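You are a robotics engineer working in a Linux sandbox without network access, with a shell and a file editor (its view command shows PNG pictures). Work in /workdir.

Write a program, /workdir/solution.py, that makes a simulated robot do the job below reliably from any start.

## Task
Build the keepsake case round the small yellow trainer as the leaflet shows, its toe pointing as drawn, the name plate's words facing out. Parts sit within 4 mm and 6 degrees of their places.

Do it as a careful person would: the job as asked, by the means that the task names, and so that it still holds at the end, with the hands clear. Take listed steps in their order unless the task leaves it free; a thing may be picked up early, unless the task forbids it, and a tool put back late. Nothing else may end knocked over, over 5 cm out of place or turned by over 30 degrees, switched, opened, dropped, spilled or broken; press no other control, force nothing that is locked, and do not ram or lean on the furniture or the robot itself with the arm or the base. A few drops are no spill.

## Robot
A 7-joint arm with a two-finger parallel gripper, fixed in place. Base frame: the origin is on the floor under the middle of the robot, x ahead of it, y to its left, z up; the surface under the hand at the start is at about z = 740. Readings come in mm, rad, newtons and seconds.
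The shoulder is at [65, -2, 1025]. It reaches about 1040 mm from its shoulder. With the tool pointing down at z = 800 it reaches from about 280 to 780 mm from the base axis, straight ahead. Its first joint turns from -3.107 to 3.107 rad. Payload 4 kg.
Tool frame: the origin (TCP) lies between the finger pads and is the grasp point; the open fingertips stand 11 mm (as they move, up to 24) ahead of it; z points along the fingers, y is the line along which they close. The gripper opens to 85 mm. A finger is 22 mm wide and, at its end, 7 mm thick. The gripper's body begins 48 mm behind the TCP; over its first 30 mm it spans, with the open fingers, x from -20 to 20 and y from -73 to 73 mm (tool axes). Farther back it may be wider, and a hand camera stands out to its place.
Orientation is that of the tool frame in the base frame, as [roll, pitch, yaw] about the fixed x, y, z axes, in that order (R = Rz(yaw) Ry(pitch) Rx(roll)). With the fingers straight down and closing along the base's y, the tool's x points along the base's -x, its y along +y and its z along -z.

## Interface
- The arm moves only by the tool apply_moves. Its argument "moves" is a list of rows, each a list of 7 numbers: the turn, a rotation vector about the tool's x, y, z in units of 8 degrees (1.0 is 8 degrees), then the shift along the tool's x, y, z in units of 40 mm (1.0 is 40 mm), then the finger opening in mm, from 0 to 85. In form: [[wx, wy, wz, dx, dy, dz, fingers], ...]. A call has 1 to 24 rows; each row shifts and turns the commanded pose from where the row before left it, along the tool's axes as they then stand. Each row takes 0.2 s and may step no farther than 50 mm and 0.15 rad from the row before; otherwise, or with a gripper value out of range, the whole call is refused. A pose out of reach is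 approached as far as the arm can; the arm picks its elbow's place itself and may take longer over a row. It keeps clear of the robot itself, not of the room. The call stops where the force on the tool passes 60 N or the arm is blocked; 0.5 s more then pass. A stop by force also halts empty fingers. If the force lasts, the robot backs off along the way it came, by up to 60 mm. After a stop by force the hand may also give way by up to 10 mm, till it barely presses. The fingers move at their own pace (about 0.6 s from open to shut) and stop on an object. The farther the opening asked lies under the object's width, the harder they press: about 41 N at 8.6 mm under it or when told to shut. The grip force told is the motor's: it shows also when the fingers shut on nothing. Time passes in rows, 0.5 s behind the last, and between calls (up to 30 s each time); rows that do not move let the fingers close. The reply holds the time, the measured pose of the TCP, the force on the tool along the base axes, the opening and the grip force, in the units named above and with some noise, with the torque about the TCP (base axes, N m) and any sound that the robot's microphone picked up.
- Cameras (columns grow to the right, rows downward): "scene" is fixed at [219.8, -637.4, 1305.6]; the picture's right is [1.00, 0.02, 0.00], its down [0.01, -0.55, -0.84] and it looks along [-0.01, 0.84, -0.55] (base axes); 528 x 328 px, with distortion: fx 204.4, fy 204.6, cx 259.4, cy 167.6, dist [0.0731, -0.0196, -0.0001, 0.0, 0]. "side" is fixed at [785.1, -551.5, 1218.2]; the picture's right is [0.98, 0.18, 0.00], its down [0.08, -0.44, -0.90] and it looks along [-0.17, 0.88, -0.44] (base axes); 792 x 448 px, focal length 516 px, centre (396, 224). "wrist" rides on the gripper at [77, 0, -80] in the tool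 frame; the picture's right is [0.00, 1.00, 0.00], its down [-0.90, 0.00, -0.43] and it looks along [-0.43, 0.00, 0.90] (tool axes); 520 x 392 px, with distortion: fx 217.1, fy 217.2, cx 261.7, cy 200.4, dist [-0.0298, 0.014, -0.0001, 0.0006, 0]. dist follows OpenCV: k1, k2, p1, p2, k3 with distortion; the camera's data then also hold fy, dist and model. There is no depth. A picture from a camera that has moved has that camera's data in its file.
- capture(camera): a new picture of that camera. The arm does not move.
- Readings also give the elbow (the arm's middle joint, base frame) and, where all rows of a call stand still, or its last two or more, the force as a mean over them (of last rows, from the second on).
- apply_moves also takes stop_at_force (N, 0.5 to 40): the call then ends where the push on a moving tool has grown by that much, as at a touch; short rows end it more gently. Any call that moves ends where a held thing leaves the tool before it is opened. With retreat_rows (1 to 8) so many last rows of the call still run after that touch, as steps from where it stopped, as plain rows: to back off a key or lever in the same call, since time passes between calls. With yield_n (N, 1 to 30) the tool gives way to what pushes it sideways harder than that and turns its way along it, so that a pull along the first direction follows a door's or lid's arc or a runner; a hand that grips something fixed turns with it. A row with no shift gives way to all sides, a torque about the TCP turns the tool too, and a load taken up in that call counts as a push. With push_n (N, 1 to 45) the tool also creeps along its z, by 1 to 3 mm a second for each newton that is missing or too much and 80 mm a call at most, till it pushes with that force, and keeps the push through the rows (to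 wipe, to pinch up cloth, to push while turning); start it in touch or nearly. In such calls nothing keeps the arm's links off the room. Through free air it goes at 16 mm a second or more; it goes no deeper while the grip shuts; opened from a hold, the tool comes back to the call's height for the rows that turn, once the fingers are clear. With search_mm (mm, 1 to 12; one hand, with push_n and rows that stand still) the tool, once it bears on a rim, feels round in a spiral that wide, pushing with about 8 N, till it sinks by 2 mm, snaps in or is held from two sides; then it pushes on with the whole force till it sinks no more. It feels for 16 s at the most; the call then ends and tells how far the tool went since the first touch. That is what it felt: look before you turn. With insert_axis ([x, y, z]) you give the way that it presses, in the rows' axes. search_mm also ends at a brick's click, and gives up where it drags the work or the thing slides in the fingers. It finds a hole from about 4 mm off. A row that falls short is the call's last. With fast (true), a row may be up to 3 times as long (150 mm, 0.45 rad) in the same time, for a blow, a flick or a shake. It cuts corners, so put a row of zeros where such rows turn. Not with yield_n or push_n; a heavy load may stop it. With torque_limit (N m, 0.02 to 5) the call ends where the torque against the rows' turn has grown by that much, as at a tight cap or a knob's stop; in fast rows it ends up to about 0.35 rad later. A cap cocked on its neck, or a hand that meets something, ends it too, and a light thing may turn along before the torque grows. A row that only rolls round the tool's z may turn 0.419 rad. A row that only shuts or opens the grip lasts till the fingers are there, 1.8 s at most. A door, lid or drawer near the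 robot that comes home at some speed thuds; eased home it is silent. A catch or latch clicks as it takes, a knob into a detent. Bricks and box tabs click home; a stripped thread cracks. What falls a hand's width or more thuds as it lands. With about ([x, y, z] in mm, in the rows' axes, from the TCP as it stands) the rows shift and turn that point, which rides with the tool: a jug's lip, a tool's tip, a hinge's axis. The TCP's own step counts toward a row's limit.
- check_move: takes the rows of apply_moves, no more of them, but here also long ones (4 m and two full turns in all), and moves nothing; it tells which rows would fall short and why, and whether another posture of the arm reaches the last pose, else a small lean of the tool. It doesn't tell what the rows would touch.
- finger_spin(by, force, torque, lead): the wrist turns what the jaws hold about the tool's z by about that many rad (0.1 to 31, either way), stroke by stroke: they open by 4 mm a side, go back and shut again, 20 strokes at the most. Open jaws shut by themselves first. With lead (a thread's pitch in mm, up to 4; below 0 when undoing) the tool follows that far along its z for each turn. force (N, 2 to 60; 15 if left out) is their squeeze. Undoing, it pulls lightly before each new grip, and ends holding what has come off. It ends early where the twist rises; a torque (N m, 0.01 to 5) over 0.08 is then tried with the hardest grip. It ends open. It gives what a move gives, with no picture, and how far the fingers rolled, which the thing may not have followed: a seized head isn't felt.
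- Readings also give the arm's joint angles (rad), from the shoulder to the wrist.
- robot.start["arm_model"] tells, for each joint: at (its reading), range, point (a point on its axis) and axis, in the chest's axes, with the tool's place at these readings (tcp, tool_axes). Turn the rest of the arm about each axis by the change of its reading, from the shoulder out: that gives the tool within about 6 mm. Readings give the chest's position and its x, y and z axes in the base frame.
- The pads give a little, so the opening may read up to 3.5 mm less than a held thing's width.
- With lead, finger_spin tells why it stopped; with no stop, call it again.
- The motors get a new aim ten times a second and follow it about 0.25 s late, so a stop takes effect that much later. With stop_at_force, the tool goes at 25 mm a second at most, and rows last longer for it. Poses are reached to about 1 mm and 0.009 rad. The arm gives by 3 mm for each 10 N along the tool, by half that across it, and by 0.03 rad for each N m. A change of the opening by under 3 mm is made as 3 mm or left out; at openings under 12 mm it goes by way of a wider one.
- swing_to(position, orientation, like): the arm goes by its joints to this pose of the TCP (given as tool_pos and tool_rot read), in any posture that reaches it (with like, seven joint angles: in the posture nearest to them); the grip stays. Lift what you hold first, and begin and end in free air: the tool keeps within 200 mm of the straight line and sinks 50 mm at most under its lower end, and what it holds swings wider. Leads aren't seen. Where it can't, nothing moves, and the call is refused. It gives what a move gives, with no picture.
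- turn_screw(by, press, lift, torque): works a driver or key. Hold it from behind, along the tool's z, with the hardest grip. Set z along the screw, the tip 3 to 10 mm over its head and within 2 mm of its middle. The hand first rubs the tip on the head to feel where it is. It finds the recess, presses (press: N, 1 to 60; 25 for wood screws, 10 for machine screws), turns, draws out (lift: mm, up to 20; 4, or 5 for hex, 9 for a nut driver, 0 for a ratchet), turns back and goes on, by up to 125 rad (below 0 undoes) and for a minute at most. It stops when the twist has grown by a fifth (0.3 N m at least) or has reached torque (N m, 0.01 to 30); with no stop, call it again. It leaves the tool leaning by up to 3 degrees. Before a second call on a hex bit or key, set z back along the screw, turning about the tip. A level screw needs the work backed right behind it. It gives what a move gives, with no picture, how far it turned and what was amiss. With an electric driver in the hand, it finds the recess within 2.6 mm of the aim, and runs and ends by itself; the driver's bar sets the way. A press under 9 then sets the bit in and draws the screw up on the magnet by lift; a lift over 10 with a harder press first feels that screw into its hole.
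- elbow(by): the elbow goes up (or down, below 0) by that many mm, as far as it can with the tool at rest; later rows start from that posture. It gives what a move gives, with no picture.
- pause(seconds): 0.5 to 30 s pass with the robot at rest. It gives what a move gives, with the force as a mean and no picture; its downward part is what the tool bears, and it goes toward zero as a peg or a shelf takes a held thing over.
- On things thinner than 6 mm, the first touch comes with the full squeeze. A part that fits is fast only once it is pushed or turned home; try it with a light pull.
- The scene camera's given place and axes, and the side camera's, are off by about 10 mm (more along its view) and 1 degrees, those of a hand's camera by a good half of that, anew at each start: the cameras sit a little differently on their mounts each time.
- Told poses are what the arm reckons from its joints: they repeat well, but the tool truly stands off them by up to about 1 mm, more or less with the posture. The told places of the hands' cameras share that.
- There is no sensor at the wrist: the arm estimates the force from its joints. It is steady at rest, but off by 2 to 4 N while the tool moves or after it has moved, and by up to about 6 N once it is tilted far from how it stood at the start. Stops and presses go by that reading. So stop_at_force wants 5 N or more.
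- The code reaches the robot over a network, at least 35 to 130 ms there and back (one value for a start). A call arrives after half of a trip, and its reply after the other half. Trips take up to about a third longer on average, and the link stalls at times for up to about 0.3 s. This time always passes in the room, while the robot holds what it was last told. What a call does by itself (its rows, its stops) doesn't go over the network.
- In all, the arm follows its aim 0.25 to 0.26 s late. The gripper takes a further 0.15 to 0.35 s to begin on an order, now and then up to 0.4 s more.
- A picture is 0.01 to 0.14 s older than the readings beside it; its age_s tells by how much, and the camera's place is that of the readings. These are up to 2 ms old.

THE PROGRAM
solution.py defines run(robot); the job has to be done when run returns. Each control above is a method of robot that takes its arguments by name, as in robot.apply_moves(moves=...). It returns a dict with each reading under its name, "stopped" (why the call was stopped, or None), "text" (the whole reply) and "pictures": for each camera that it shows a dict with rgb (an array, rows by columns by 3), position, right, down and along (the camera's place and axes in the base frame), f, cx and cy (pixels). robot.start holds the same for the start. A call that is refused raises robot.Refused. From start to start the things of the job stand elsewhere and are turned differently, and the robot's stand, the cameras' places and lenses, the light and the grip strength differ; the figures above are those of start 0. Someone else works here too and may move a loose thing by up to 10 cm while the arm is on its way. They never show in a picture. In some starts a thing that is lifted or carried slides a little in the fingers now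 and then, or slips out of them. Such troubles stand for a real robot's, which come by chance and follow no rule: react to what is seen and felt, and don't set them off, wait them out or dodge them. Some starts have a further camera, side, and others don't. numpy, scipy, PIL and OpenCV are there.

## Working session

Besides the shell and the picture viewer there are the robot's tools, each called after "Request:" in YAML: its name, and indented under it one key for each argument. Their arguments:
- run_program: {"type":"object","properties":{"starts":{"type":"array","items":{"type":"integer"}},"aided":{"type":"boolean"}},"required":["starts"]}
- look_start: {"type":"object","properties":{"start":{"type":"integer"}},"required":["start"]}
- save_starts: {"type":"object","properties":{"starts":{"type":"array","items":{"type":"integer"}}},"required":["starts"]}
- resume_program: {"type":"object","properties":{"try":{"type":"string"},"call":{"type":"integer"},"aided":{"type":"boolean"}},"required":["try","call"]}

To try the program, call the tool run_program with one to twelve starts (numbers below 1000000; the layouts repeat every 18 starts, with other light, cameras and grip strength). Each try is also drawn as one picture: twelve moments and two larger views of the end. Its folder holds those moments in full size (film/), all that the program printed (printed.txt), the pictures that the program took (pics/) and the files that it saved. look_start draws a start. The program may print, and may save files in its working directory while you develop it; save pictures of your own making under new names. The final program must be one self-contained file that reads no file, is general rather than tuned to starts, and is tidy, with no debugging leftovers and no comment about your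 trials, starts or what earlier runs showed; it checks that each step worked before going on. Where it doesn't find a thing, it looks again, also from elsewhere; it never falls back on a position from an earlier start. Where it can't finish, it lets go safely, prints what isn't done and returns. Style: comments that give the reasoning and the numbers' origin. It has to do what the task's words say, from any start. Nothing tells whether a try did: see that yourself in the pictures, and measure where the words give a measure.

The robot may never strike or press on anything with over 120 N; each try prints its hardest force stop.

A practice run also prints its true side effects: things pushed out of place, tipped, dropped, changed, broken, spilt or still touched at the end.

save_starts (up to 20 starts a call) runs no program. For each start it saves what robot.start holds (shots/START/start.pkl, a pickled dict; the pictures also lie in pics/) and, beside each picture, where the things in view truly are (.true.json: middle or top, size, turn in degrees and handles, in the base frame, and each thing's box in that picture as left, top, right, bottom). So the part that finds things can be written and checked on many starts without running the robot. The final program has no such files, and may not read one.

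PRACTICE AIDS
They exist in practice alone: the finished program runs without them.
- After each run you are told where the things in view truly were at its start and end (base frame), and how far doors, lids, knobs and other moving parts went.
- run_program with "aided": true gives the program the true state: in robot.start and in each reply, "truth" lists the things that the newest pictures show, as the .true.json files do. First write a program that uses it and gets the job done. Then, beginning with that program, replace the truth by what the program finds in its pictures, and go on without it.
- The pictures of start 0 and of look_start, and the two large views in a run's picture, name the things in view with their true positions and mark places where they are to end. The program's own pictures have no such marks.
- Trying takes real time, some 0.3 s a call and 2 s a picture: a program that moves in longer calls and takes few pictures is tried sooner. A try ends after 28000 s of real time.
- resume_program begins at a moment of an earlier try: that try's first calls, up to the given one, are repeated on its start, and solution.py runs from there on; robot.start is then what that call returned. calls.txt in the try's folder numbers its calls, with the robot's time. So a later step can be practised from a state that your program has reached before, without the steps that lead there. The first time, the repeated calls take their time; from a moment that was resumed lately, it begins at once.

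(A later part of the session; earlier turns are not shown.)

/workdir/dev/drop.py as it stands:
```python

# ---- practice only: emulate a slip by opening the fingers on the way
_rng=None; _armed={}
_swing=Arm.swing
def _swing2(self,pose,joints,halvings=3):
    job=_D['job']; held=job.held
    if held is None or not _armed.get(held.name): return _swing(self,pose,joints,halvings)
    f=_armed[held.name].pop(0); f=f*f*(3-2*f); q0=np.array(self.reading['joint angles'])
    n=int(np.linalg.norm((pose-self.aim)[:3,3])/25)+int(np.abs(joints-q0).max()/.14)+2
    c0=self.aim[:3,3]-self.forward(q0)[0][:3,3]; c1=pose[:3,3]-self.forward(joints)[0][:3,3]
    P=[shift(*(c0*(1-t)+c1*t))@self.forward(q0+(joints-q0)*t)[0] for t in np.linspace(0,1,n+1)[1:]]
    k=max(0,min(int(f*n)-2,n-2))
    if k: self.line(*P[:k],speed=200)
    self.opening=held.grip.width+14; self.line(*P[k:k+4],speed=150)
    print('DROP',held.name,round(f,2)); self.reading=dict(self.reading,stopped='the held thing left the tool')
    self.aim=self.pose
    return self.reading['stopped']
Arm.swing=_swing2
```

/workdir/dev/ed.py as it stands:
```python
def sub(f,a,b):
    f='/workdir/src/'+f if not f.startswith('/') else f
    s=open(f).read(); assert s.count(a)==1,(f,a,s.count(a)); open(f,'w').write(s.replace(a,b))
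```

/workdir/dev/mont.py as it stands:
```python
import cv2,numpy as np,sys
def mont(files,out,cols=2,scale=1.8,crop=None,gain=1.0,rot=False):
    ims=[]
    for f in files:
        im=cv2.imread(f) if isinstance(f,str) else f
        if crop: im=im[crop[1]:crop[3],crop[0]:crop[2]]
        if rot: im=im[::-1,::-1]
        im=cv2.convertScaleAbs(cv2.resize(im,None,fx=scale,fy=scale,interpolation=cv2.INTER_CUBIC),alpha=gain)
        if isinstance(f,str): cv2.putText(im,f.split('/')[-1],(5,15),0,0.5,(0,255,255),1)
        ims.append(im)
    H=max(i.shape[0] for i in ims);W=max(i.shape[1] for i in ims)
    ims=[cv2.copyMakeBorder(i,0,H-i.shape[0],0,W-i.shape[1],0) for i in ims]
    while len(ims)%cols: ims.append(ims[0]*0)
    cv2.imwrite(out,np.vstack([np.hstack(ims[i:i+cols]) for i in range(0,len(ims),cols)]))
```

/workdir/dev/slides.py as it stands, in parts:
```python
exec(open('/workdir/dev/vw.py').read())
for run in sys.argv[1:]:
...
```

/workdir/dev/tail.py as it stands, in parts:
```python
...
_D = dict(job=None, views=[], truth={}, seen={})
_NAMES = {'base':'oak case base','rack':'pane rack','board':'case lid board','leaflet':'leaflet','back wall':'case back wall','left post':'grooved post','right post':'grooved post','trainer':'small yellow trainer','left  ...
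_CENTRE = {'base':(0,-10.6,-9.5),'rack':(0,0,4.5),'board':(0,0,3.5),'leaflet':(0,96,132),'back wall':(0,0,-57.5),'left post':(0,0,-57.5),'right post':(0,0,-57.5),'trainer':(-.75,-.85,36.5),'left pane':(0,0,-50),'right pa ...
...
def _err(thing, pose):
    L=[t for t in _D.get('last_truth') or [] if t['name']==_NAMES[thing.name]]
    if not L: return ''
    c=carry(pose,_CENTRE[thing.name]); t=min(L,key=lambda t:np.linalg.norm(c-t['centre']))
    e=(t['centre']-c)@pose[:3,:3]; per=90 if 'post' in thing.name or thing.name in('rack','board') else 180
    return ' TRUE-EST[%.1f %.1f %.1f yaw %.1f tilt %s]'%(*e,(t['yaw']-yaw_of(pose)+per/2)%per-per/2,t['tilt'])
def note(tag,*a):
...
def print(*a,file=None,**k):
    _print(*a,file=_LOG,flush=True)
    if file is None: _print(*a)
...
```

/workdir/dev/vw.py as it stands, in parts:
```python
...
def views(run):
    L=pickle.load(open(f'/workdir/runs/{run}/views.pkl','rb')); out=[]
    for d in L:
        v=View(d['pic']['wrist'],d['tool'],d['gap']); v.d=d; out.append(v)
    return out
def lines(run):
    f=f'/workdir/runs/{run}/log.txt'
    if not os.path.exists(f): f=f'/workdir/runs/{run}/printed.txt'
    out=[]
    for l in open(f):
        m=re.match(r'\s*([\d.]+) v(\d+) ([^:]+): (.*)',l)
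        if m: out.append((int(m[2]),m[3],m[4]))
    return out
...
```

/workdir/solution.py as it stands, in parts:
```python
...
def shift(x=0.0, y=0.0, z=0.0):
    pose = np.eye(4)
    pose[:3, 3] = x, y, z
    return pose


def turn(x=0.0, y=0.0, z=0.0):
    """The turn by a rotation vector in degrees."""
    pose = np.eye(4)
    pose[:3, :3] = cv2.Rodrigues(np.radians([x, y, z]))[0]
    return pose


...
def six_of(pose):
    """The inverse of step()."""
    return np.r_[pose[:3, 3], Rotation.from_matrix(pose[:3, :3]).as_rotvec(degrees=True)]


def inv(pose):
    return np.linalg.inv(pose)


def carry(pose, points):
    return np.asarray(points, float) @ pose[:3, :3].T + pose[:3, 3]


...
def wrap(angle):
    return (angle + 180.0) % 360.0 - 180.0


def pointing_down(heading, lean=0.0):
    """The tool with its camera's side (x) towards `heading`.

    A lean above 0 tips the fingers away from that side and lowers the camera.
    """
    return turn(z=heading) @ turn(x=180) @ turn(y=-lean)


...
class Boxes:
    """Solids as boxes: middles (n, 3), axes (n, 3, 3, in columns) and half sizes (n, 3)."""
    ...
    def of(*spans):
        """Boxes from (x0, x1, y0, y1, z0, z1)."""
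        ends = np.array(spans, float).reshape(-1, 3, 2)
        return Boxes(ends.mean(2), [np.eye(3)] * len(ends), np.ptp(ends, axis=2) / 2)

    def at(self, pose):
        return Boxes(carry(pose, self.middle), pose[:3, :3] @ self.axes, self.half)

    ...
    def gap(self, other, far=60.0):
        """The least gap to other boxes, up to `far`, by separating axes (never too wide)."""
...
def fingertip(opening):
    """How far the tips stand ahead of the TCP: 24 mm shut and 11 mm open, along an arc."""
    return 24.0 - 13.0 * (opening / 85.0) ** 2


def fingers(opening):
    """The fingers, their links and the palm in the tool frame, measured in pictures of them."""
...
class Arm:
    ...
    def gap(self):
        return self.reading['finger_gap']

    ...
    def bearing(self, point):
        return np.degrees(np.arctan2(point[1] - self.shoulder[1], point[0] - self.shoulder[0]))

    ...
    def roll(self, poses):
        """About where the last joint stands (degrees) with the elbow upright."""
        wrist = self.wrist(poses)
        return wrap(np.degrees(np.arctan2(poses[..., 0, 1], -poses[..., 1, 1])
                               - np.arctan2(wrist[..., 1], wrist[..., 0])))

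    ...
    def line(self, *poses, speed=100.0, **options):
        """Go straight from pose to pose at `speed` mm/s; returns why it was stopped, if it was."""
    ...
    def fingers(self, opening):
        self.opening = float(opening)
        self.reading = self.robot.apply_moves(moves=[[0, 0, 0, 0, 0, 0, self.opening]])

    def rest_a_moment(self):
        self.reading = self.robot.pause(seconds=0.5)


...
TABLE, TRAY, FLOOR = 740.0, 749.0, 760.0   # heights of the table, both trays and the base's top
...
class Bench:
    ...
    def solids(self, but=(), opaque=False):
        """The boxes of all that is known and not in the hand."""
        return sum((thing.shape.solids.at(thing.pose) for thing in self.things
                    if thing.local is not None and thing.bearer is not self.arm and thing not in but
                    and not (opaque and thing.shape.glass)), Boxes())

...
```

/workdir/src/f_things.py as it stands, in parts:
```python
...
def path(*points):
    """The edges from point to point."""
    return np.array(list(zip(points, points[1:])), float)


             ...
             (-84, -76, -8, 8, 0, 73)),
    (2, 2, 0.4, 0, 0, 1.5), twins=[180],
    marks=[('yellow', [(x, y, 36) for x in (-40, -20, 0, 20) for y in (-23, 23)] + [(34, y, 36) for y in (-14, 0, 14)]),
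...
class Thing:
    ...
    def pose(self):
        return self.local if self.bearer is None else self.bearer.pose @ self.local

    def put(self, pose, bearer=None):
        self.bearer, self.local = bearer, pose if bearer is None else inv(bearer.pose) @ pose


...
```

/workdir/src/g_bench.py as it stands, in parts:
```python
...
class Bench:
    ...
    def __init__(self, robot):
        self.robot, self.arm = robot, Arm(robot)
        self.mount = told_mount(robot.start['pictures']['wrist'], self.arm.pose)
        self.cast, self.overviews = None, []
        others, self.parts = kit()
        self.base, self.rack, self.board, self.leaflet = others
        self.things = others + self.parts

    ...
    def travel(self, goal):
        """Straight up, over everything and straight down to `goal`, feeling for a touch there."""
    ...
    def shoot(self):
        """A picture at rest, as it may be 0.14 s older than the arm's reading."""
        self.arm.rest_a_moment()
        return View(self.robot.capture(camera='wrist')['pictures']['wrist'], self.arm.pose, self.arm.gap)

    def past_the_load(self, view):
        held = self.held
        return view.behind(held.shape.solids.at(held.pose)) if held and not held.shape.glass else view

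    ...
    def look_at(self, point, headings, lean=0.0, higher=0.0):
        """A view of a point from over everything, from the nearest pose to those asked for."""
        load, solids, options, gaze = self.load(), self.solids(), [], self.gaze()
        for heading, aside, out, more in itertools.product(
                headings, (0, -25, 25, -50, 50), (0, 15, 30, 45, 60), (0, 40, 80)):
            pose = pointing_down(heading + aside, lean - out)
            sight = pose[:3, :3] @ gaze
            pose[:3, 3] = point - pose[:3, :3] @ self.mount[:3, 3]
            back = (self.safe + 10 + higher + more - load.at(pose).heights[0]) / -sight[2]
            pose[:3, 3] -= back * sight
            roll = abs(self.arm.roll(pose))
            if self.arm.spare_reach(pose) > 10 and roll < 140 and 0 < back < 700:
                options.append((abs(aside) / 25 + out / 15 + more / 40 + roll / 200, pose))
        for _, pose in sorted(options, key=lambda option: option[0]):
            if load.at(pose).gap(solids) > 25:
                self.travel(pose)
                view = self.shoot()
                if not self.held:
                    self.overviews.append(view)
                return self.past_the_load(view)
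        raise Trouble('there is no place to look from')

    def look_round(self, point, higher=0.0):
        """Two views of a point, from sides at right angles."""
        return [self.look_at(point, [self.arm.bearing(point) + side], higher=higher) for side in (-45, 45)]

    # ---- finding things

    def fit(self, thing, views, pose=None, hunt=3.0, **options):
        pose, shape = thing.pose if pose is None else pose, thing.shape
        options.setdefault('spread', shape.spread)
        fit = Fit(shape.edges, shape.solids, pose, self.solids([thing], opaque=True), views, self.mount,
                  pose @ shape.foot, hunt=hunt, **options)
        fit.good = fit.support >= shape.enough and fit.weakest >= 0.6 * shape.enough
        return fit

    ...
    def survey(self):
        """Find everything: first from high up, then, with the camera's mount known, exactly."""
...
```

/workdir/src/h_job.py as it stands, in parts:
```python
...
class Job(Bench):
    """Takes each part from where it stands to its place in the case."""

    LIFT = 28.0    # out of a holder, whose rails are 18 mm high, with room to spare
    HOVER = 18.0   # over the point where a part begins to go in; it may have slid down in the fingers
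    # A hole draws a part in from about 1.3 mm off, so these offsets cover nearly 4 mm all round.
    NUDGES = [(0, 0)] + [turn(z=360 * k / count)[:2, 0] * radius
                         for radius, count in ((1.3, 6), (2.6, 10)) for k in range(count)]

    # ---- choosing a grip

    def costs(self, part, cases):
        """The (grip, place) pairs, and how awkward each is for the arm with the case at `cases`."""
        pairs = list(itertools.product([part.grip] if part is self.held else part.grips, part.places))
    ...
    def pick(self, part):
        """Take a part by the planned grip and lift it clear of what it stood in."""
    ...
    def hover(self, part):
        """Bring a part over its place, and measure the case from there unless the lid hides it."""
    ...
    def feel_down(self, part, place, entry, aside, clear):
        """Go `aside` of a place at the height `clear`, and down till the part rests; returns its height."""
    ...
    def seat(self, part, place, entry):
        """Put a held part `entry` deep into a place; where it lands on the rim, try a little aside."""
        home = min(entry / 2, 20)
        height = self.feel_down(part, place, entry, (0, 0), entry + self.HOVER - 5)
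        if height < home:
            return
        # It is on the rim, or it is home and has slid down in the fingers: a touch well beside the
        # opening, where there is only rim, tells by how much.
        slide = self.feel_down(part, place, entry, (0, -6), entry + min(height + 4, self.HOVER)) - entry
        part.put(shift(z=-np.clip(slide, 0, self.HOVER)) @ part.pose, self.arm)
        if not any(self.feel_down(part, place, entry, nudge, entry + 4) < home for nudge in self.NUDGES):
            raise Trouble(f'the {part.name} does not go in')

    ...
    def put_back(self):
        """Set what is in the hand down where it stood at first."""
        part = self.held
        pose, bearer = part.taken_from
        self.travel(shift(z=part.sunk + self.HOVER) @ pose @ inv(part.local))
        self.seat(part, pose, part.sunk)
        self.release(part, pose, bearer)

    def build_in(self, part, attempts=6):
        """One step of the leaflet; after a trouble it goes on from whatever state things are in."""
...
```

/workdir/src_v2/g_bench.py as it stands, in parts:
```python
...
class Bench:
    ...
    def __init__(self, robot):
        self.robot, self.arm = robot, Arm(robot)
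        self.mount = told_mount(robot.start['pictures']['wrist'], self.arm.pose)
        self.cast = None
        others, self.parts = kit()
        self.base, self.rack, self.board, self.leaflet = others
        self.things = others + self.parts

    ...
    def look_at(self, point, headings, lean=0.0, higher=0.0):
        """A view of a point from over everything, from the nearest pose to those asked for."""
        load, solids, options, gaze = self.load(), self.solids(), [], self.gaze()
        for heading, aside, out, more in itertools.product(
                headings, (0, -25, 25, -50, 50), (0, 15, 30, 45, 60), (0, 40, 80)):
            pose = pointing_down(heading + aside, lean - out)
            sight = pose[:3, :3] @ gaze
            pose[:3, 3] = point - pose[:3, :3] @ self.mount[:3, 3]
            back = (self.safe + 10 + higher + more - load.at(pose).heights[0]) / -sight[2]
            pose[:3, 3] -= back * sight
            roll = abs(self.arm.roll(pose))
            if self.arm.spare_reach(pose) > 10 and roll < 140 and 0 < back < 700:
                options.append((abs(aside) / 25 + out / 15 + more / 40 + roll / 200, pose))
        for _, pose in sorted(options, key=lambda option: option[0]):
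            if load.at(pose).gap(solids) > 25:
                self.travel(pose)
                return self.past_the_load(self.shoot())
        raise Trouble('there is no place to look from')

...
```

```bash
cd /workdir; cp -r src src_v3; cat > /tmp/e.py <<'E'
exec(open('/workdir/dev/ed.py').read())
sub('h_job.py',"""        slide = self.feel_down(part, place, entry, (0, -6), entry + min(height + 4, self.HOVER)) - entry
        part.put(shift(z=-np.clip(slide, 0, self.HOVER)) @ part.pose, self.arm)
""","""        most = height if height < self.SLIDE else max(height - entry, 0)
        slide = self.feel_down(part, place, entry, (0, -6), entry + most + 4) - entry
        part.put(shift(z=-np.clip(slide, 0, self.SLIDE)) @ part.pose, self.arm)
""")
sub('h_job.py',"""    # A hole draws""","""    SLIDE = 40.0   # the fingers reach 36 mm down a part; beyond that it is out of them
    # A hole draws""")
sub('h_job.py',"self.travel(shift(z=part.sunk + self.HOVER) @ pose @ inv(part.local))","self.travel(shift(z=part.sunk + self.SLIDE) @ pose @ inv(part.local))")
sub('f_things.py',"(2, 2, 0.4, 0, 0, 1.5), twins=[180],","(2, 2, 0.4, 0, 0, 1.5), enough=0.66, twins=[180],")
sub('g_bench.py',"""                view = self.shoot()
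                if not self.held:
                    self.overviews.append(view)
                return self.past_the_load(view)
""","""                return self.past_the_load(self.shoot())
""")
sub('g_bench.py',"self.cast, self.overviews = None, []","self.cast = None")
sub('g_bench.py',"""    # ---- finding things
""",'''    def look_about(self, point, higher=0.0):
        """Four views of a point, each slanting by some 30 degrees from another side."""
        return [self.look_at(point, [self.arm.bearing(point) + side], lean, higher)
                for side, lean in ((-45, 20), (-45, -40), (45, -40), (45, 20))]

    # ---- finding things
''')
E
python3 /tmp/e.py
cat > dev/exp_drop.py <<'E'

def _run(robot):
    job=Job(robot); job.survey()
    rng=np.random.default_rng(int(abs(robot.start['tool_pos'][0]*1000+job.base.pose[0,3])))
    names=KINDS[rng.integers(len(KINDS))]; print(names)
    for part in job.parts:
        if part.name not in names:
            if job.parts.index(part)<[p.name for p in job.parts].index(names[0]): job.build_in(part)
            continue
        try:
            _armed[part.name]=[min(1,rng.uniform(.12,1.3))]
            job.pick(part)
            job.hover(part); print('no drop?')
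        except Trouble as t:
            if 'slipped' not in str(t): print(t); continue
            drop=job.arm.pose; part.local=part.bearer=None
            job.arm.fingers(85)
            vs=job.look_about(np.r_[drop[:2,3],760],100)
            known=[carry(p.pose,_CENTRE[p.name]) for p in job.parts if p.local is not None]+_D.setdefault('fallen',[])
            L=[t for d in _D['views'][-4:] for t in d['truth'] if t['name']==_NAMES[part.name] and min(np.linalg.norm(k-t['centre']) for k in known)>6]
            note('far',part,drop[:3,3],L[-1:] and (L[-1]['centre'],L[-1]['yaw'],L[-1]['tilt']))
            print(part.name,L[-1:] and (L[-1]['centre'],L[-1]['yaw'],L[-1]['tilt']))
            if L and L[-1]['centre'][2]>700:
                _D['fallen'].append(np.array(L[-1]['centre']))
                try: job.look_about(np.array(L[-1]['centre'])+rng.normal(0,4,3)); note('near',part)
                except Trouble as t: print(t)
E
cat src/[a-z]_*.py dev/tail.py dev/drop.py dev/exp_drop.py > solution.py; echo "KINDS=[['back wall','left post','trainer','lid'],['left post','right post','trainer'],['back wall','right post','name plate']]" >> solution.py; python3 -m py_compile solution.py; grep -h "located: trainer" runs/01[56]*/log.txt | sed 's/.*sup \([0-9./]*\).*/\1/' | sort | tr '\n' ' '
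```

```text
0.34/0.34 0.65/0.54 0.75/0.74 0.76/0.76 0.78/0.78 0.79/0.79 0.81/0.79 0.82/0.79 0.82/0.81 0.82/0.81 0.82/0.82 0.84/0.81 0.84/0.83 0.84/0.83 0.84/0.84 0.84/0.84 0.84/0.84 0.85/0.82 0.87/0.85 0.87/0.86 0.87/0.87 0.89/0.85 0.90/0.90 0.92/0.90 
```

Request:
run_program:
  starts: [1,5,6,10,11,13,20,22]
  aided: true

```text
start 1: the program ran to its end; ended at 418 s after 180 calls; force stops 0; side effects: kc post0 on the floor; picture: runs/018_start1/film.png
truly, at the start (base frame, mm): oak case base middle [448.0, 219.0, 750.0], turned 22.0 degrees; case back wall middle [228.0, 447.0, 809.0], turned 49.0 degrees; grooved post middle [543.0, -5.0, 809.0], turned -37.0 degrees; grooved post middle [591.0, -41.0, 809.0], turned -37.0 degrees; small yellow trainer middle [646.0, 81.0, 785.0], turned 53.0 degrees; short pane middle [286.0, 303.0, 799.0], turned 49.0 degrees; short pane middle [378.0, 408.0, 799.0], turned 49.0 degrees; long pane middle [279.0, 402.0, 799.0], turned 49.0 degrees; name plate middle [535.0, -65.0, 764.0], turned -37.0 degrees; oak case lid middle [805.0, -52.0, 767.0], turned 11.0 degrees; pane rack middle [281.0, 400.0, 753.0], turned -41.0 degrees; leaflet middle [665.0, 410.0, 873.0], turned -47.0 degrees; case lid board middle [672.0, -8.0, 752.0], turned -37.0 degrees
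truly, at the end (base frame, mm): oak case base middle [448.0, 219.0, 750.0], turned 22.0 degrees; case back wall middle [425.0, 275.0, 804.0], turned 22.0 degrees; grooved post middle [480.0, -59.0, 9.0], turned -118.0 degrees; grooved post middle [592.0, 127.0, 797.0], turned 65.0 degrees; small yellow trainer middle [530.0, 104.0, 765.0], turned 28.0 degrees; short pane middle [286.0, 303.0, 799.0], turned 49.0 degrees; short pane middle [378.0, 408.0, 799.0], turned 49.0 degrees; long pane middle [279.0, 402.0, 799.0], turned 49.0 degrees; name plate middle [535.0, -65.0, 764.0], turned -37.0 degrees; oak case lid middle [805.0, -52.0, 767.0], turned 11.0 degrees; case lid board middle [672.0, -8.0, 752.0], turned -37.0 degrees; leaflet middle [665.0, 410.0, 873.0], turned -47.0 degrees; pane rack middle [281.0, 400.0, 753.0], turned -41.0 degrees
['left post', 'right post', 'trainer']
DROP left post 0.87
slipped left post [ 357.22  139.98 1016.99   -0.09   -0.02   22.23] [542.84  -4.51 867.69   0.     0.   -37.75]
left post ([480.0, -59.0, 9.0], -118.0, 90)
DROP right post 0.67
slipped right post [ 586.14  156.87 1016.45   -0.18   -0.13   73.4 ] [590.82 -40.28 867.85   0.     0.   -37.91]
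right post ([592.0, 127.0, 797.0], 65.0, 0)
DROP trainer 0.6
slipped trainer [517.19 208.34 907.26   0.33  -0.85  31.68] [645.53  82.17 749.54   0.     0.    53.14]
trainer ([530.0, 104.0, 765.0], 28.0, 96)
cpu 40

start 5: the program ran to its end; ended at 411 s after 181 calls; force stops 0; side effects: none; picture: runs/018_start5/film.png
truly, at the start (base frame, mm): oak case base middle [474.0, 343.0, 750.0], turned 147.0 degrees; case back wall middle [258.0, 625.0, 809.0], turned 50.0 degrees; grooved post middle [608.0, 188.0, 809.0], turned -42.0 degrees; grooved post middle [652.0, 148.0, 809.0], turned -42.0 degrees; small yellow trainer middle [718.0, 263.0, 785.0], turned 48.0 degrees; short pane middle [318.0, 482.0, 799.0], turned 50.0 degrees; short pane middle [408.0, 589.0, 799.0], turned 50.0 degrees; long pane middle [310.0, 581.0, 799.0], turned 50.0 degrees; name plate middle [594.0, 129.0, 764.0], turned -42.0 degrees; oak case lid middle [806.0, 49.0, 767.0], turned -100.0 degrees; case lid board middle [736.0, 173.0, 752.0], turned -42.0 degrees
truly, at the end (base frame, mm): oak case base middle [474.0, 343.0, 750.0], turned 147.0 degrees; case back wall middle [412.0, 495.0, 819.0], turned 130.0 degrees; grooved post middle [571.0, 210.0, 755.0], turned 138.0 degrees; grooved post middle [652.0, 148.0, 809.0], turned -41.0 degrees; small yellow trainer middle [729.0, 223.0, 785.0], turned 49.0 degrees; short pane middle [309.0, 474.0, 799.0], turned 50.0 degrees; short pane middle [407.0, 590.0, 799.0], turned 50.0 degrees; long pane middle [310.0, 581.0, 799.0], turned 50.0 degrees; name plate middle [594.0, 129.0, 764.0], turned -42.0 degrees; oak case lid middle [718.0, 268.0, 803.0], turned -57.0 degrees; case lid board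 middle [736.0, 173.0, 752.0], turned -42.0 degrees; leaflet middle [707.0, 617.0, 873.0], turned -41.0 degrees
['back wall', 'left post', 'trainer', 'lid']
DROP back wall 0.58
slipped back wall [ 414.67  441.05 1027.57    0.33   -0.11  108.46] [257.94 625.23 867.97   0.     0.    49.63]
back wall ([412.0, 495.0, 819.0], 130.0, 91)
DROP left post 0.65
slipped left post [ 600.07  276.15 1016.62    0.06   -0.21   88.41] [607.58 188.25 867.62   0.     0.   -42.46]
left post ([571.0, 210.0, 755.0], 138.0, 84)
the trainer is no longer where it was seen
DROP lid 0.43
slipped lid [669.23 242.09 948.7    3.51   0.86 115.04] [805.78  48.84 784.77   3.55   0.14  79.71]
lid ([718.0, 268.0, 803.0], -57.0, 20)
cpu 40

start 6: the program ran to its end; ended at 361 s after 156 calls; force stops 0; side effects: none; picture: runs/018_start6/film.png
truly, at the start (base frame, mm): oak case base middle [563.0, 262.0, 750.0], turned 55.0 degrees; case back wall middle [317.0, 520.0, 809.0], turned 45.0 degrees; grooved post middle [632.0, 79.0, 809.0], turned -45.0 degrees; grooved post middle [674.0, 37.0, 809.0], turned -45.0 degrees; small yellow trainer middle [745.0, 149.0, 785.0], turned 45.0 degrees; short pane middle [367.0, 373.0, 799.0], turned 45.0 degrees; short pane middle [465.0, 473.0, 799.0], turned 45.0 degrees; long pane middle [366.0, 472.0, 799.0], turned 45.0 degrees; name plate middle [615.0, 20.0, 764.0], turned -45.0 degrees; oak case lid middle [837.0, -66.0, 765.0], turned 18.0 degrees
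truly, at the end (base frame, mm): oak case base middle [563.0, 262.0, 750.0], turned 55.0 degrees; case back wall middle [399.0, 451.0, 799.0], turned 46.0 degrees; grooved post middle [631.0, 79.0, 809.0], turned -45.0 degrees; grooved post middle [737.0, 88.0, 758.0], turned -56.0 degrees; small yellow trainer middle [745.0, 149.0, 785.0], turned 45.0 degrees; short pane middle [379.0, 377.0, 799.0], turned 45.0 degrees; short pane middle [464.0, 469.0, 799.0], turned 46.0 degrees; long pane middle [368.0, 471.0, 799.0], turned 45.0 degrees; name plate middle [579.0, 54.0, 753.0], turned 177.0 degrees; oak case lid middle [837.0, -66.0, 765.0], turned 18.0 degrees; case lid board middle [759.0, 58.0, 752.0], turned -45.0 degrees
['back wall', 'right post', 'name plate']
DROP back wall 0.54
slipped back wall [ 459.89  386.73 1017.85    0.21   -0.23   51.68] [317.44 520.36 867.85   0.     0.    45.5 ]
back wall ([432.0, 438.0, 842.0], 66.0, 47)
DROP right post 0.07
slipped right post [ 677.21   70.1  1014.59    1.41   -2.89  -24.18] [674.07  36.82 867.7    0.     0.   -47.19]
right post ([737.0, 88.0, 758.0], -56.0, 90)
DROP name plate 0.29
slipped name plate [629.41  94.88 932.8   -2.11   0.19  -8.29] [615.6   20.43 779.25   0.     0.   -44.71]
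name plate ([579.0, 54.0, 753.0], 177.0, 98)
cpu 40

start 10: the program ran to its end; ended at 377 s after 158 calls; force stops 0; side effects: none; picture: runs/018_start10/film.png
truly, at the start (base frame, mm): oak case base middle [515.0, 301.0, 750.0], turned -152.0 degrees; case back wall middle [267.0, 556.0, 809.0], turned 46.0 degrees; grooved post middle [592.0, 132.0, 809.0], turned -42.0 degrees; grooved post middle [636.0, 92.0, 809.0], turned -42.0 degrees; small yellow trainer middle [702.0, 208.0, 785.0], turned 48.0 degrees; short pane middle [319.0, 410.0, 799.0], turned 46.0 degrees; short pane middle [416.0, 511.0, 799.0], turned 46.0 degrees; long pane middle [317.0, 509.0, 799.0], turned 46.0 degrees; name plate middle [578.0, 73.0, 764.0], turned -42.0 degrees; oak case lid middle [865.0, 72.0, 767.0], turned -14.0 degrees; pane rack middle [318.0, 508.0, 753.0], turned -44.0 degrees
truly, at the end (base frame, mm): oak case base middle [515.0, 301.0, 750.0], turned -152.0 degrees; case back wall middle [555.0, 209.0, 765.0], turned -143.0 degrees; grooved post middle [592.0, 132.0, 809.0], turned -42.0 degrees; grooved post middle [619.0, 172.0, 765.0], turned 25.0 degrees; small yellow trainer middle [702.0, 208.0, 785.0], turned 48.0 degrees; short pane middle [319.0, 410.0, 799.0], turned 46.0 degrees; short pane middle [416.0, 511.0, 799.0], turned 46.0 degrees; long pane middle [317.0, 509.0, 799.0], turned 46.0 degrees; name plate middle [496.0, 357.0, 761.0], turned -151.0 degrees; oak case lid middle [865.0, 72.0, 767.0], turned -14.0 degrees; pane rack middle [318.0, 508.0, 753.0], turned -44.0 degrees; leaflet middle [742.0, 497.0, 873.0], turned -48.0 degrees; case lid board middle [720.0, 117.0, 752.0], turned -42.0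 degrees
['back wall', 'right post', 'name plate']
DROP back wall 1
slipped back wall [ 543.22  247.75 1017.82    0.22    0.1  -152.21] [267.79 555.78 867.82   0.     0.    46.24]
back wall ([555.0, 209.0, 765.0], -143.0, 100)
DROP right post 0.05
slipped right post [ 597.78  147.28 1021.45    0.1    -0.3   -45.55] [636.    91.86 867.96   0.     0.   -41.26]
right post ([619.0, 172.0, 765.0], 25.0, 80)
DROP name plate 0.97
slipped name plate [ 484.36  358.96  932.6     0.04    0.33 -152.04] [578.71  73.3  779.21   0.     0.   -42.14]
name plate ([496.0, 357.0, 761.0], -151.0, 90)
cpu 42

start 11: the program ran to its end; ended at 423 s after 195 calls; force stops 0; side effects: none; picture: runs/018_start11/film.png
truly, at the start (base frame, mm): oak case base middle [336.0, 259.0, 750.0], turned 46.0 degrees; case back wall middle [162.0, 521.0, 809.0], turned 43.0 degrees; grooved post middle [485.0, 66.0, 809.0], turned -43.0 degrees; grooved post middle [529.0, 25.0, 809.0], turned -43.0 degrees; small yellow trainer middle [596.0, 140.0, 785.0], turned 47.0 degrees; short pane middle [206.0, 373.0, 799.0], turned 43.0 degrees; short pane middle [308.0, 468.0, 799.0], turned 43.0 degrees; long pane middle [209.0, 472.0, 799.0], turned 43.0 degrees; name plate middle [471.0, 7.0, 764.0], turned -43.0 degrees; oak case lid middle [740.0, -17.0, 767.0], turned 147.0 degrees; pane rack middle [210.0, 470.0, 753.0], turned -47.0 degrees
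truly, at the end (base frame, mm): oak case base middle [336.0, 259.0, 750.0], turned 46.0 degrees; case back wall middle [281.0, 345.0, 797.0], turned 45.0 degrees; grooved post middle [485.0, 66.0, 809.0], turned -43.0 degrees; grooved post middle [514.0, 156.0, 797.0], turned 36.0 degrees; small yellow trainer middle [596.0, 140.0, 785.0], turned 47.0 degrees; short pane middle [206.0, 373.0, 799.0], turned 43.0 degrees; short pane middle [308.0, 468.0, 799.0], turned 43.0 degrees; long pane middle [209.0, 472.0, 799.0], turned 43.0 degrees; name plate middle [353.0, 244.0, 762.0], turned 123.0 degrees; oak case lid middle [740.0, -17.0, 767.0], turned 147.0 degrees; pane rack middle [210.0, 470.0, 753.0], turned -47.0 degrees; leaflet middle [602.0, 508.0, 873.0], turned -49.0 degrees; case lid board middle [613.0, 50.0, 752.0], turned -43.0 degrees
['back wall', 'right post', 'name plate']
DROP back wall 0.9
slipped back wall [ 292.67  300.35 1017.38    0.06    0.09   45.72] [162.81 521.28 868.08   0.     0.    43.16]
back wall ([281.0, 345.0, 797.0], 45.0, 0)
DROP right post 0.47
slipped right post [ 507.71  183.99 1016.72    0.08    0.04   52.6 ] [529.09  25.28 868.22   0.     0.   -42.38]
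right post ([514.0, 156.0, 797.0], 36.0, 0)
DROP name plate 1
slipped name plate [383.96 212.91 931.97   0.19  -0.15  45.96] [471.22   6.3  778.97   0.     0.   -42.65]
name plate ([353.0, 244.0, 762.0], 123.0, 90)
cpu 38

start 13: the program ran to its end; ended at 524 s after 233 calls; force stops 0; side effects: none; picture: runs/018_start13/film.png
truly, at the start (base frame, mm): oak case base middle [461.0, 404.0, 750.0], turned -51.0 degrees; case back wall middle [231.0, 684.0, 809.0], turned 36.0 degrees; grooved post middle [548.0, 217.0, 809.0], turned -43.0 degrees; grooved post middle [592.0, 176.0, 809.0], turned -43.0 degrees; small yellow trainer middle [659.0, 291.0, 785.0], turned 47.0 degrees; short pane middle [255.0, 531.0, 799.0], turned 36.0 degrees; short pane middle [368.0, 613.0, 799.0], turned 36.0 degrees; long pane middle [271.0, 629.0, 799.0], turned 36.0 degrees; name plate middle [534.0, 158.0, 764.0], turned -43.0 degrees; oak case lid middle [819.0, 144.0, 764.0], turned -94.0 degrees; case lid board middle [676.0, 201.0, 752.0], turned -43.0 degrees; pane rack middle [272.0, 627.0, 753.0], turned -54.0 degrees
truly, at the end (base frame, mm): oak case base middle [460.0, 404.0, 750.0], turned -51.0 degrees; case back wall middle [525.0, 517.0, 757.0], turned -43.0 degrees; grooved post middle [304.0, 480.0, 765.0], turned 129.0 degrees; grooved post middle [592.0, 176.0, 809.0], turned -43.0 degrees; small yellow trainer middle [464.0, 346.0, 785.0], turned -29.0 degrees; short pane middle [255.0, 531.0, 799.0], turned 36.0 degrees; short pane middle [368.0, 613.0, 799.0], turned 36.0 degrees; long pane middle [271.0, 629.0, 799.0], turned 36.0 degrees; name plate middle [534.0, 158.0, 764.0], turned -43.0 degrees; oak case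 lid middle [614.0, 370.0, 777.0], turned -68.0 degrees; case lid board middle [676.0, 201.0, 752.0], turned -43.0 degrees; leaflet middle [706.0, 627.0, 873.0], turned -54.0 degrees
['back wall', 'left post', 'trainer', 'lid']
DROP back wall 1
slipped back wall [ 508.35  442.05 1017.94    0.21    0.23  -50.86] [231.89 684.27 868.25   0.     0.    35.96]
back wall ([524.0, 516.0, 757.0], -44.0, 98)
DROP left post 1
slipped left post [ 360.1   466.98 1016.13   -0.04   -0.31  -50.99] [548.74 216.46 867.43   0.     0.   -42.69]
left post ([305.0, 481.0, 765.0], 129.0, 97)
DROP trainer 0.82
slipped trainer [507.46 400.34 900.5    1.93  -1.19 -40.36] [660.06 292.79 749.29   0.     0.    46.74]
trainer ([464.0, 346.0, 785.0], -29.0, 97)
DROP lid 0.68
slipped lid [585.56 381.54 945.82   0.94   0.96 117.47] [821.31 142.98 783.01   3.71   2.12  85.94]
lid ([614.0, 370.0, 777.0], -68.0, 4)
cpu 44

start 20: the program ran to its end; ended at 376 s after 166 calls; force stops 0; side effects: none; picture: runs/018_start20/film.png
truly, at the start (base frame, mm): oak case base middle [589.0, 336.0, 750.0], turned 56.0 degrees; case back wall middle [369.0, 552.0, 809.0], turned 41.0 degrees; grooved post middle [669.0, 122.0, 809.0], turned -46.0 degrees; grooved post middle [710.0, 78.0, 809.0], turned -46.0 degrees; small yellow trainer middle [784.0, 189.0, 785.0], turned 44.0 degrees; short pane middle [405.0, 402.0, 799.0], turned 41.0 degrees; short pane middle [512.0, 493.0, 799.0], turned 41.0 degrees; long pane middle [413.0, 501.0, 799.0], turned 41.0 degrees; name plate middle [651.0, 64.0, 764.0], turned -46.0 degrees; oak case lid middle [915.0, 26.0, 767.0], turned 82.0 degrees; pane rack middle [414.0, 499.0, 753.0], turned -49.0 degrees
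truly, at the end (base frame, mm): oak case base middle [589.0, 336.0, 750.0], turned 56.0 degrees; case back wall middle [402.0, 516.0, 804.0], turned 41.0 degrees; grooved post middle [669.0, 122.0, 809.0], turned -43.0 degrees; grooved post middle [743.0, 332.0, 749.0], turned -83.0 degrees; small yellow trainer middle [784.0, 189.0, 785.0], turned 44.0 degrees; short pane middle [405.0, 402.0, 799.0], turned 41.0 degrees; short pane middle [512.0, 493.0, 799.0], turned 41.0 degrees; long pane middle [416.0, 496.0, 799.0], turned 41.0 degrees; name plate middle [665.0, 100.0, 762.0], turned -32.0 degrees; oak case lid middle [915.0, 26.0, 767.0], turned 82.0 degrees; case lid board middle [795.0, 97.0, 752.0], turned -46.0 degrees
['back wall', 'right post', 'name plate']
DROP back wall 0.06
slipped back wall [ 421.55  510.35 1018.17    0.03    0.01   44.52] [368.98 552.43 867.87   0.     0.    40.55]
back wall ([402.0, 516.0, 804.0], 41.0, 21)
DROP right post 1
slipped right post [ 653.71  387.19 1016.69   -0.14   -0.04  145.68] [709.94  78.36 867.49   0.     0.   -46.87]
right post ([743.0, 332.0, 749.0], -83.0, 90)
DROP name plate 0.24
slipped name plate [669.3  134.57 934.98  -1.74   0.04 -16.12] [650.84  63.27 779.12   0.     0.   -46.56]
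name plate ([665.0, 100.0, 762.0], -32.0, 35)
cpu 39

start 22: the program ran to its end; ended at 381 s after 170 calls; force stops 0; side effects: none; picture: runs/018_start22/film.png
truly, at the start (base frame, mm): oak case base middle [568.0, 385.0, 750.0], turned 44.0 degrees; case back wall middle [358.0, 606.0, 809.0], turned 42.0 degrees; grooved post middle [643.0, 194.0, 809.0], turned -38.0 degrees; grooved post middle [690.0, 158.0, 809.0], turned -38.0 degrees; small yellow trainer middle [747.0, 278.0, 785.0], turned 52.0 degrees; short pane middle [399.0, 457.0, 799.0], turned 42.0 degrees; short pane middle [503.0, 551.0, 799.0], turned 42.0 degrees; long pane middle [404.0, 556.0, 799.0], turned 42.0 degrees; name plate middle [634.0, 134.0, 764.0], turned -38.0 degrees; oak case lid middle [822.0, 73.0, 765.0], turned -138.0 degrees; pane rack middle [405.0, 555.0, 753.0], turned -48.0 degrees
truly, at the end (base frame, mm): oak case base middle [568.0, 385.0, 750.0], turned 44.0 degrees; case back wall middle [497.0, 462.0, 772.0], turned 42.0 degrees; grooved post middle [601.0, 231.0, 797.0], turned -14.0 degrees; grooved post middle [690.0, 158.0, 809.0], turned -38.0 degrees; small yellow trainer middle [661.0, 319.0, 784.0], turned 46.0 degrees; short pane middle [399.0, 458.0, 799.0], turned 42.0 degrees; short pane middle [505.0, 550.0, 799.0], turned 42.0 degrees; long pane middle [404.0, 556.0, 799.0], turned 42.0 degrees; name plate middle [634.0, 134.0, 764.0], turned -38.0 degrees; oak case lid middle [886.0, 10.0, 763.0], turned -152.0 degrees; case lid board middle [772.0, 190.0, 752.0], turned -38.0 degrees
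['back wall', 'left post', 'trainer', 'lid']
DROP back wall 1
slipped back wall [ 526.06  428.35 1017.85   -0.08    0.1    43.77] [358.13 606.76 868.15   0.     0.    42.18]
back wall ([497.0, 462.0, 772.0], 42.0, 86)
DROP left post 0.39
slipped left post [ 582.42  243.27 1018.12    0.26    0.01    2.41] [642.66 195.12 867.72   0.     0.   -38.43]
left post ([601.0, 231.0, 797.0], -14.0, 0)
DROP trainer 0.62
slipped trainer [619.08 372.77 905.23   0.43  -0.09  46.13] [746.45 280.13 749.56   0.     0.    52.23]
trainer ([661.0, 319.0, 784.0], 46.0, 27)
the lid is no longer where it was seen
cpu 41
```

```bash
cd /workdir; cat dev/off.py | head -50; cat > /tmp/m.py <<'E'
exec(open('/workdir/dev/vw.py').read())
import glob
ims=[]
for r in sorted(glob.glob('/workdir/runs/018_*')):
    r=os.path.basename(r); V=views(r)
    for k,t,x in lines(r):
        if t=='near':
            im=V[k-2].rgb[0:300,90:430].copy(); cv2.putText(im,r[9:]+' '+x,(3,14),0,.5,(255,0,255),1); ims.append(im)
print(len(ims))
while len(ims)%6: ims.append(ims[0]*0)
M=np.vstack([np.hstack(ims[i:i+6]) for i in range(0,len(ims),6)])
cv2.imwrite('/tmp/m.png',M[...,::-1])
E
python3 /tmp/m.py
```

```text
import sys,pickle,glob,os,numpy as np,cv2,time
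sys.path.insert(0,'/workdir'); sys.path.insert(0,'/workdir/dev')
np.set_printoptions(precision=2,suppress=True,linewidth=200)
exec(''.join(open(f).read() for f in sorted(glob.glob('/workdir/src/[a-z]_*.py'))))
from mont import mont
def pose_of(r):
    p=shift(*r['tool_pos']); p[:3,:3]=Rotation.from_euler('xyz',r['tool_rot']).as_matrix(); return p
def load(run):
    log=pickle.load(open(f'/workdir/runs/{run}/log.pkl','rb')); V={}; truth={}
    for k,r in log.items():
        if 'wrist' not in r['pictures']: continue
        V[k]=View(r['pictures']['wrist'],pose_of(r['last']),r['last']['finger_gap']); V[k].truth=r.get('truth')
    return V
import json
def truth(s):
    T={}
    for f in glob.glob(f'/workdir/shots/{s}/**/*.true.json',recursive=True):
        d=json.load(open(f)); d=d if isinstance(d,list) else d.get('things',d)
        for t in d:
            L=T.setdefault(t['name'],[])
            if not any(u['centre']==t['centre'] for u in L): L.append(t)
    out={}
    P=lambda t,z: shift(t['centre'][0],t['centre'][1],z)@turn(z=t['yaw'])
    out['base']=P(T['oak case base'][0],760)@shift(y=10.6)
    out['wall']=P(T['case back wall'][0],867); out['rack']=out['wall']@shift(0,-70,-118)
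    out['plate']=P(T['name plate'][0],779); out['board']=out['plate']@shift(75,128,-30)
    out['shoe']=P(T['small yellow trainer'][0],749); out['lid']=P(T['oak case lid'][0],T['oak case lid'][0]['centre'][2]+18)
    out['posts']=[P(t,867) for t in T['grooved post']]; out['shorts']=[P(t,849) for t in T['short pane']]; out['long']=P(T['long pane'][0],849)
    if 'leaflet' in T: out['leaflet']=P(T['leaflet'][0],740)
    return out
def draw(fit,scale=3,pad=25,only=None):
    ims=[]
    for i,tr in enumerate(fit.traces(1.5)):
        if only is not None and i not in only or len(tr.points)<3: continue
        off,there=tr.nearest(fit.LEAST); lo=np.maximum(tr.pixels.min(0)-pad,0).astype(int); hi=(tr.pixels.max(0)+pad).astype(int)
        im=cv2.convertScaleAbs(cv2.resize(tr.view.rgb[lo[1]:hi[1],lo[0]:hi[0],::-1],None,fx=scale,fy=scale,interpolation=cv2.INTER_CUBIC),alpha=1.25)
        for p,o,t in zip(tr.pixels,off,there):
            q=((p-lo+.5)*scale-.5).round().astype(int); cv2.circle(im,tuple(int(x) for x in q),1,(0,255,0) if t and abs(o)<.8 else (0,0,255),-1)
        ims.append(im)
    return ims
def calib(V,T,keys=('cal','survey'),M=None,oth=Boxes()):
    vs=[v for k,v in V.items() if k.startswith(keys)]; M=M0 if M is None else M
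    f=Fit(BASE.edges[:4],BASE.solids,T,oth,vs,M,T,(10,10,0,0,0,3),reaches=(24,16,10,6,3),mount_spread=(6,6,6,.7,.7,.7))
    f=Fit(BASE.edges,BASE.solids,f.pose,oth,vs,f.mount,f.pose,(10,10,0,0,0,3),mount_spread=(6,6,6,.7,.7,.7))
    return f,vs
_s=pickle.load(open('/workdir/shots/1/start.pkl','rb')); M0=told_mount(_s['pictures']['wrist'],pose_of(_s))
24
```

View /tmp/m.png

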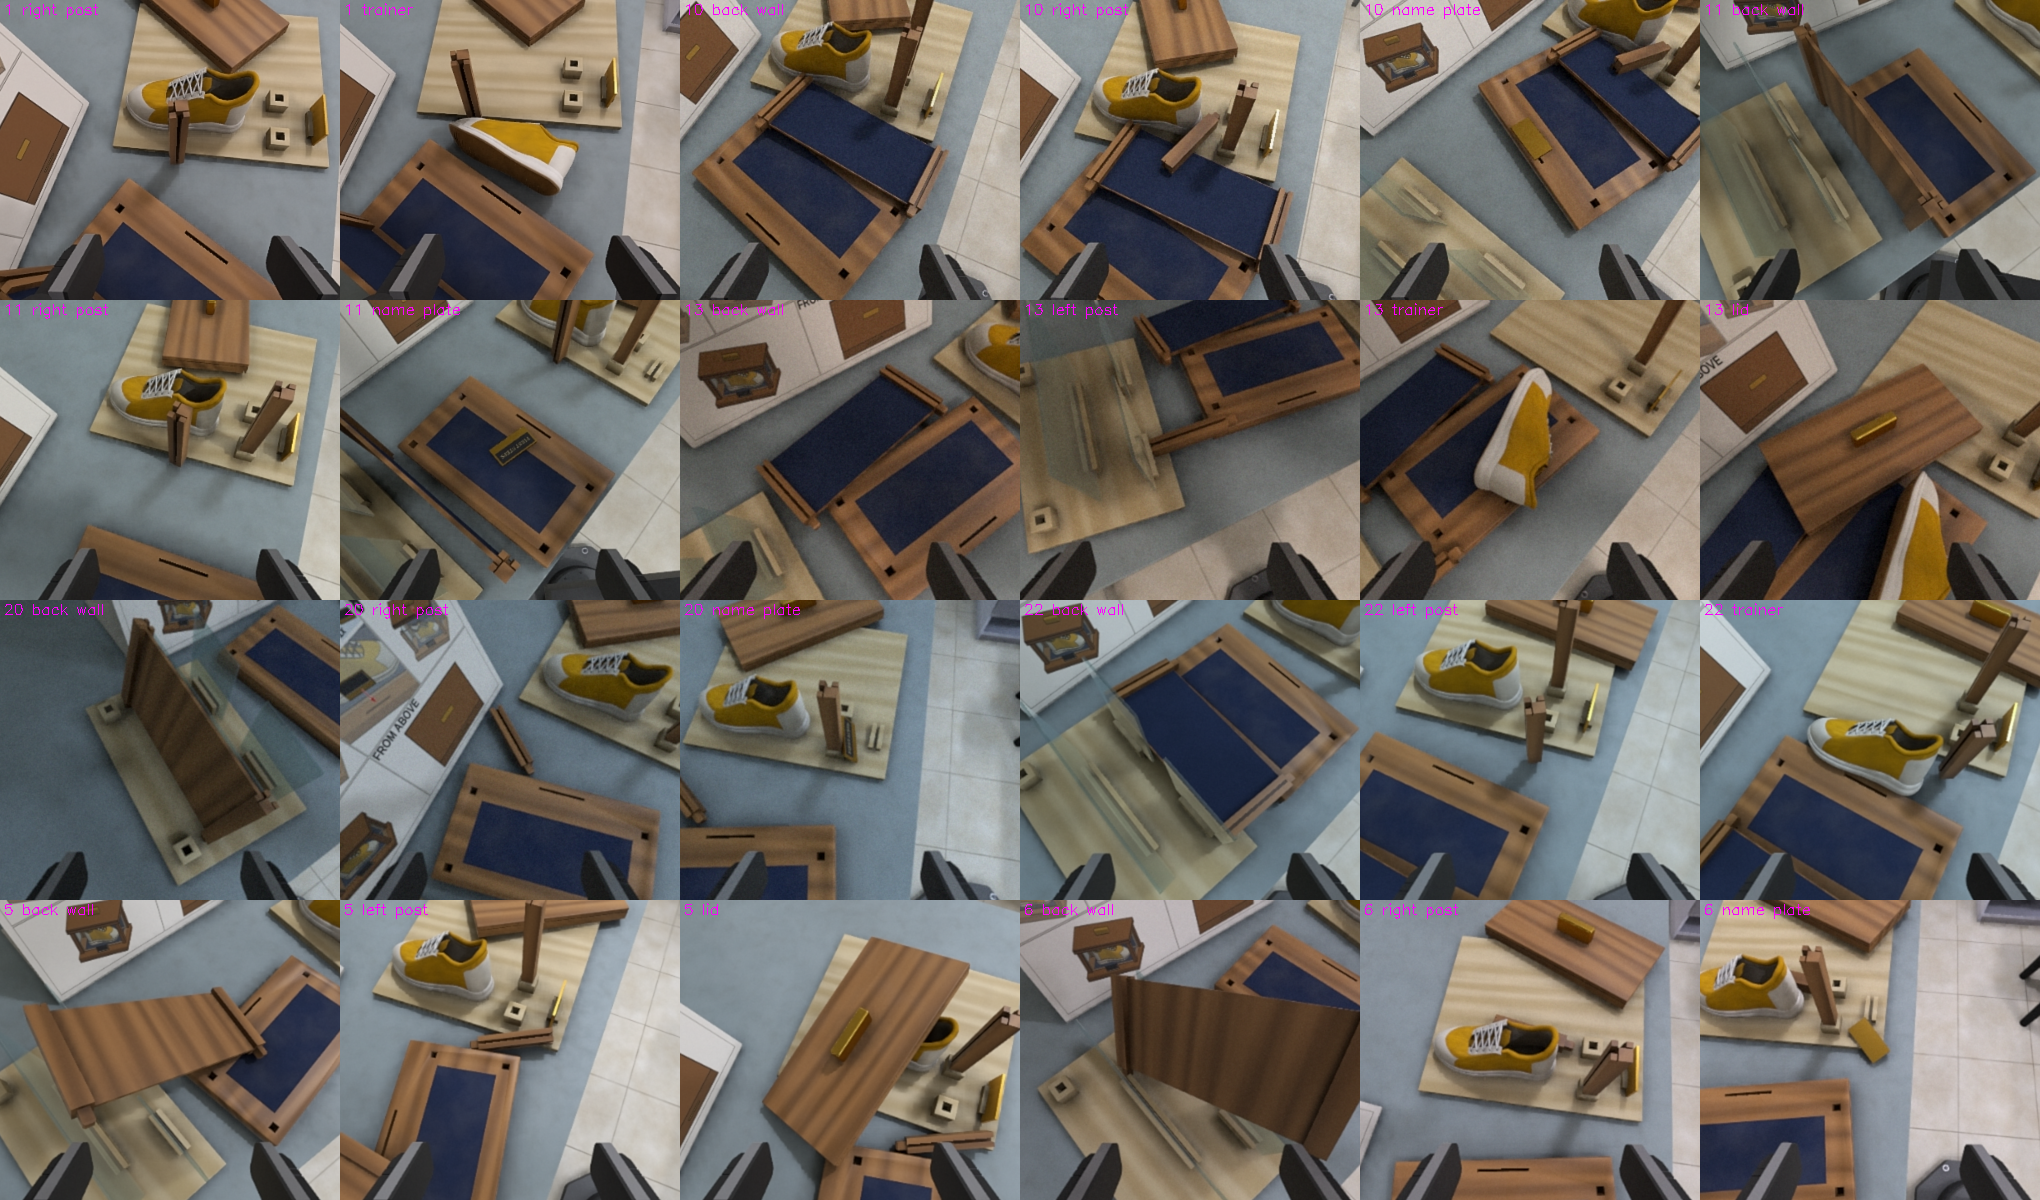

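```bash
cd /workdir; cat > dev/exp_raise.py <<'E'

def _run(robot):
    job=Job(robot); job.survey(); arm=job.arm
    part=job.parts[4]
    def truth(tag):
        job.shoot(); L=[t for t in _D['last_truth'] if t['name']=='short pane' and np.linalg.norm(np.subtract(t['centre'],job.parts[5].pose[:3,3]-(0,0,50)))>20]
        print(tag,[(t['centre'],t['yaw'],t['tilt']) for t in L],arm.gap,arm.force); return L[0] if L else None
    job.pick(part)
    # a free spot on the table, between the trays' line and the leaflet
    sol=job.solids(); best=None
    a,b,c=job.rack.pose[:3,3],job.board.pose[:3,3],job.leaflet.pose[:3,3]
    for u in np.linspace(0,1,21):
        for w in np.linspace(-.15,.9,22):
            p=(a*u+b*(1-u))*(1-w)+c*w; p[2]=TABLE
            if np.linalg.norm(p[:2])>700: continue
            g=Boxes.of((-1,1,-1,1,1,3)).at(shift(*p)).gap(sol,200)
            if best is None or g>best[0]: best=g,p
    print(best); S=shift(*best[1])@turn(z=arm.bearing(best[1]))
    foot=S@shift(y=50)
    goal=foot@shift(z=102)@inv(part.local)
    if abs(arm.roll(goal))>90: goal=foot@turn(z=180)@shift(z=102)@inv(part.local)
    job.travel(goal)
    arm.line(*[foot@turn(x=t)@inv(foot)@goal for t in (5,10,15,20)],speed=40)
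    arm.fingers(70); arm.line(arm.aim@shift(z=-60)); part.local=part.bearer=None
    job.look_at(best[1],[arm.bearing(best[1])]); t=truth('laid')
    def frame(t):
        F=shift(*t['centre'][:2],TABLE)@turn(z=t['yaw'])
        return F if abs(wrap(t['yaw']-arm.bearing(t['centre'])))<90 else F@turn(z=180)
    # drag test
    F=frame(t); arm.fingers(50)
    G=F@shift(z=3)@pointing_down(0)@shift(z=-fingertip(50))
    job.travel(shift(z=15)@G); arm.line(shift(z=-6)@G,speed=8,stop_at_force=6); print('touch',six_of(inv(G)@arm.pose),arm.force)
    H=shift(z=arm.pose[2,3]-G[2,3]-3)@G; arm.line(H,speed=10); arm.rest_a_moment(); print('press',arm.force)
    M=F@shift(10,0,0)@turn(z=15)@inv(F); arm.line(M@H,speed=20); print('dragged',arm.force,six_of(M@F)); arm.line(shift(z=60)@arm.aim); t=truth('after drag')
    for phi,side,extra,speed in ((6,1,15,30),(12,-1,15,60)):
        if t is None or t['tilt']<80: break
        F=frame(t); g=60; arm.fingers(g)
        # pad's lower edge on the pane's edge
        def tool(y,z): return F@shift(0,side*y,z)@turn(x=-side*phi)@shift(y=-side*g/2)@pointing_down(0)@shift(z=-fingertip(g))
        job.travel(tool(58,20)); arm.line(tool(58,-6),speed=8,stop_at_force=6); z0=(arm.pose-tool(58,0))[2,3]; print('touch',z0,arm.force)
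        arm.line(tool(58,z0),tool(46,z0),speed=15); t=truth('pushed')
        P=[tool(46-100*(1-np.cos(a))-extra*min(1,np.degrees(a)/30),z0+100*np.sin(a)) for a in np.radians(np.arange(6,31,6))]
        arm.line(*P,speed=speed); t=truth('raised 30')
        arm.line(shift(z=60)@arm.aim); job.look_at(best[1],[arm.bearing(best[1])]); t=truth('after')
E
cat src/[a-z]_*.py dev/tail.py dev/exp_raise.py > solution.py; python3 -m py_compile solution.py
```

```text
(no output)
```

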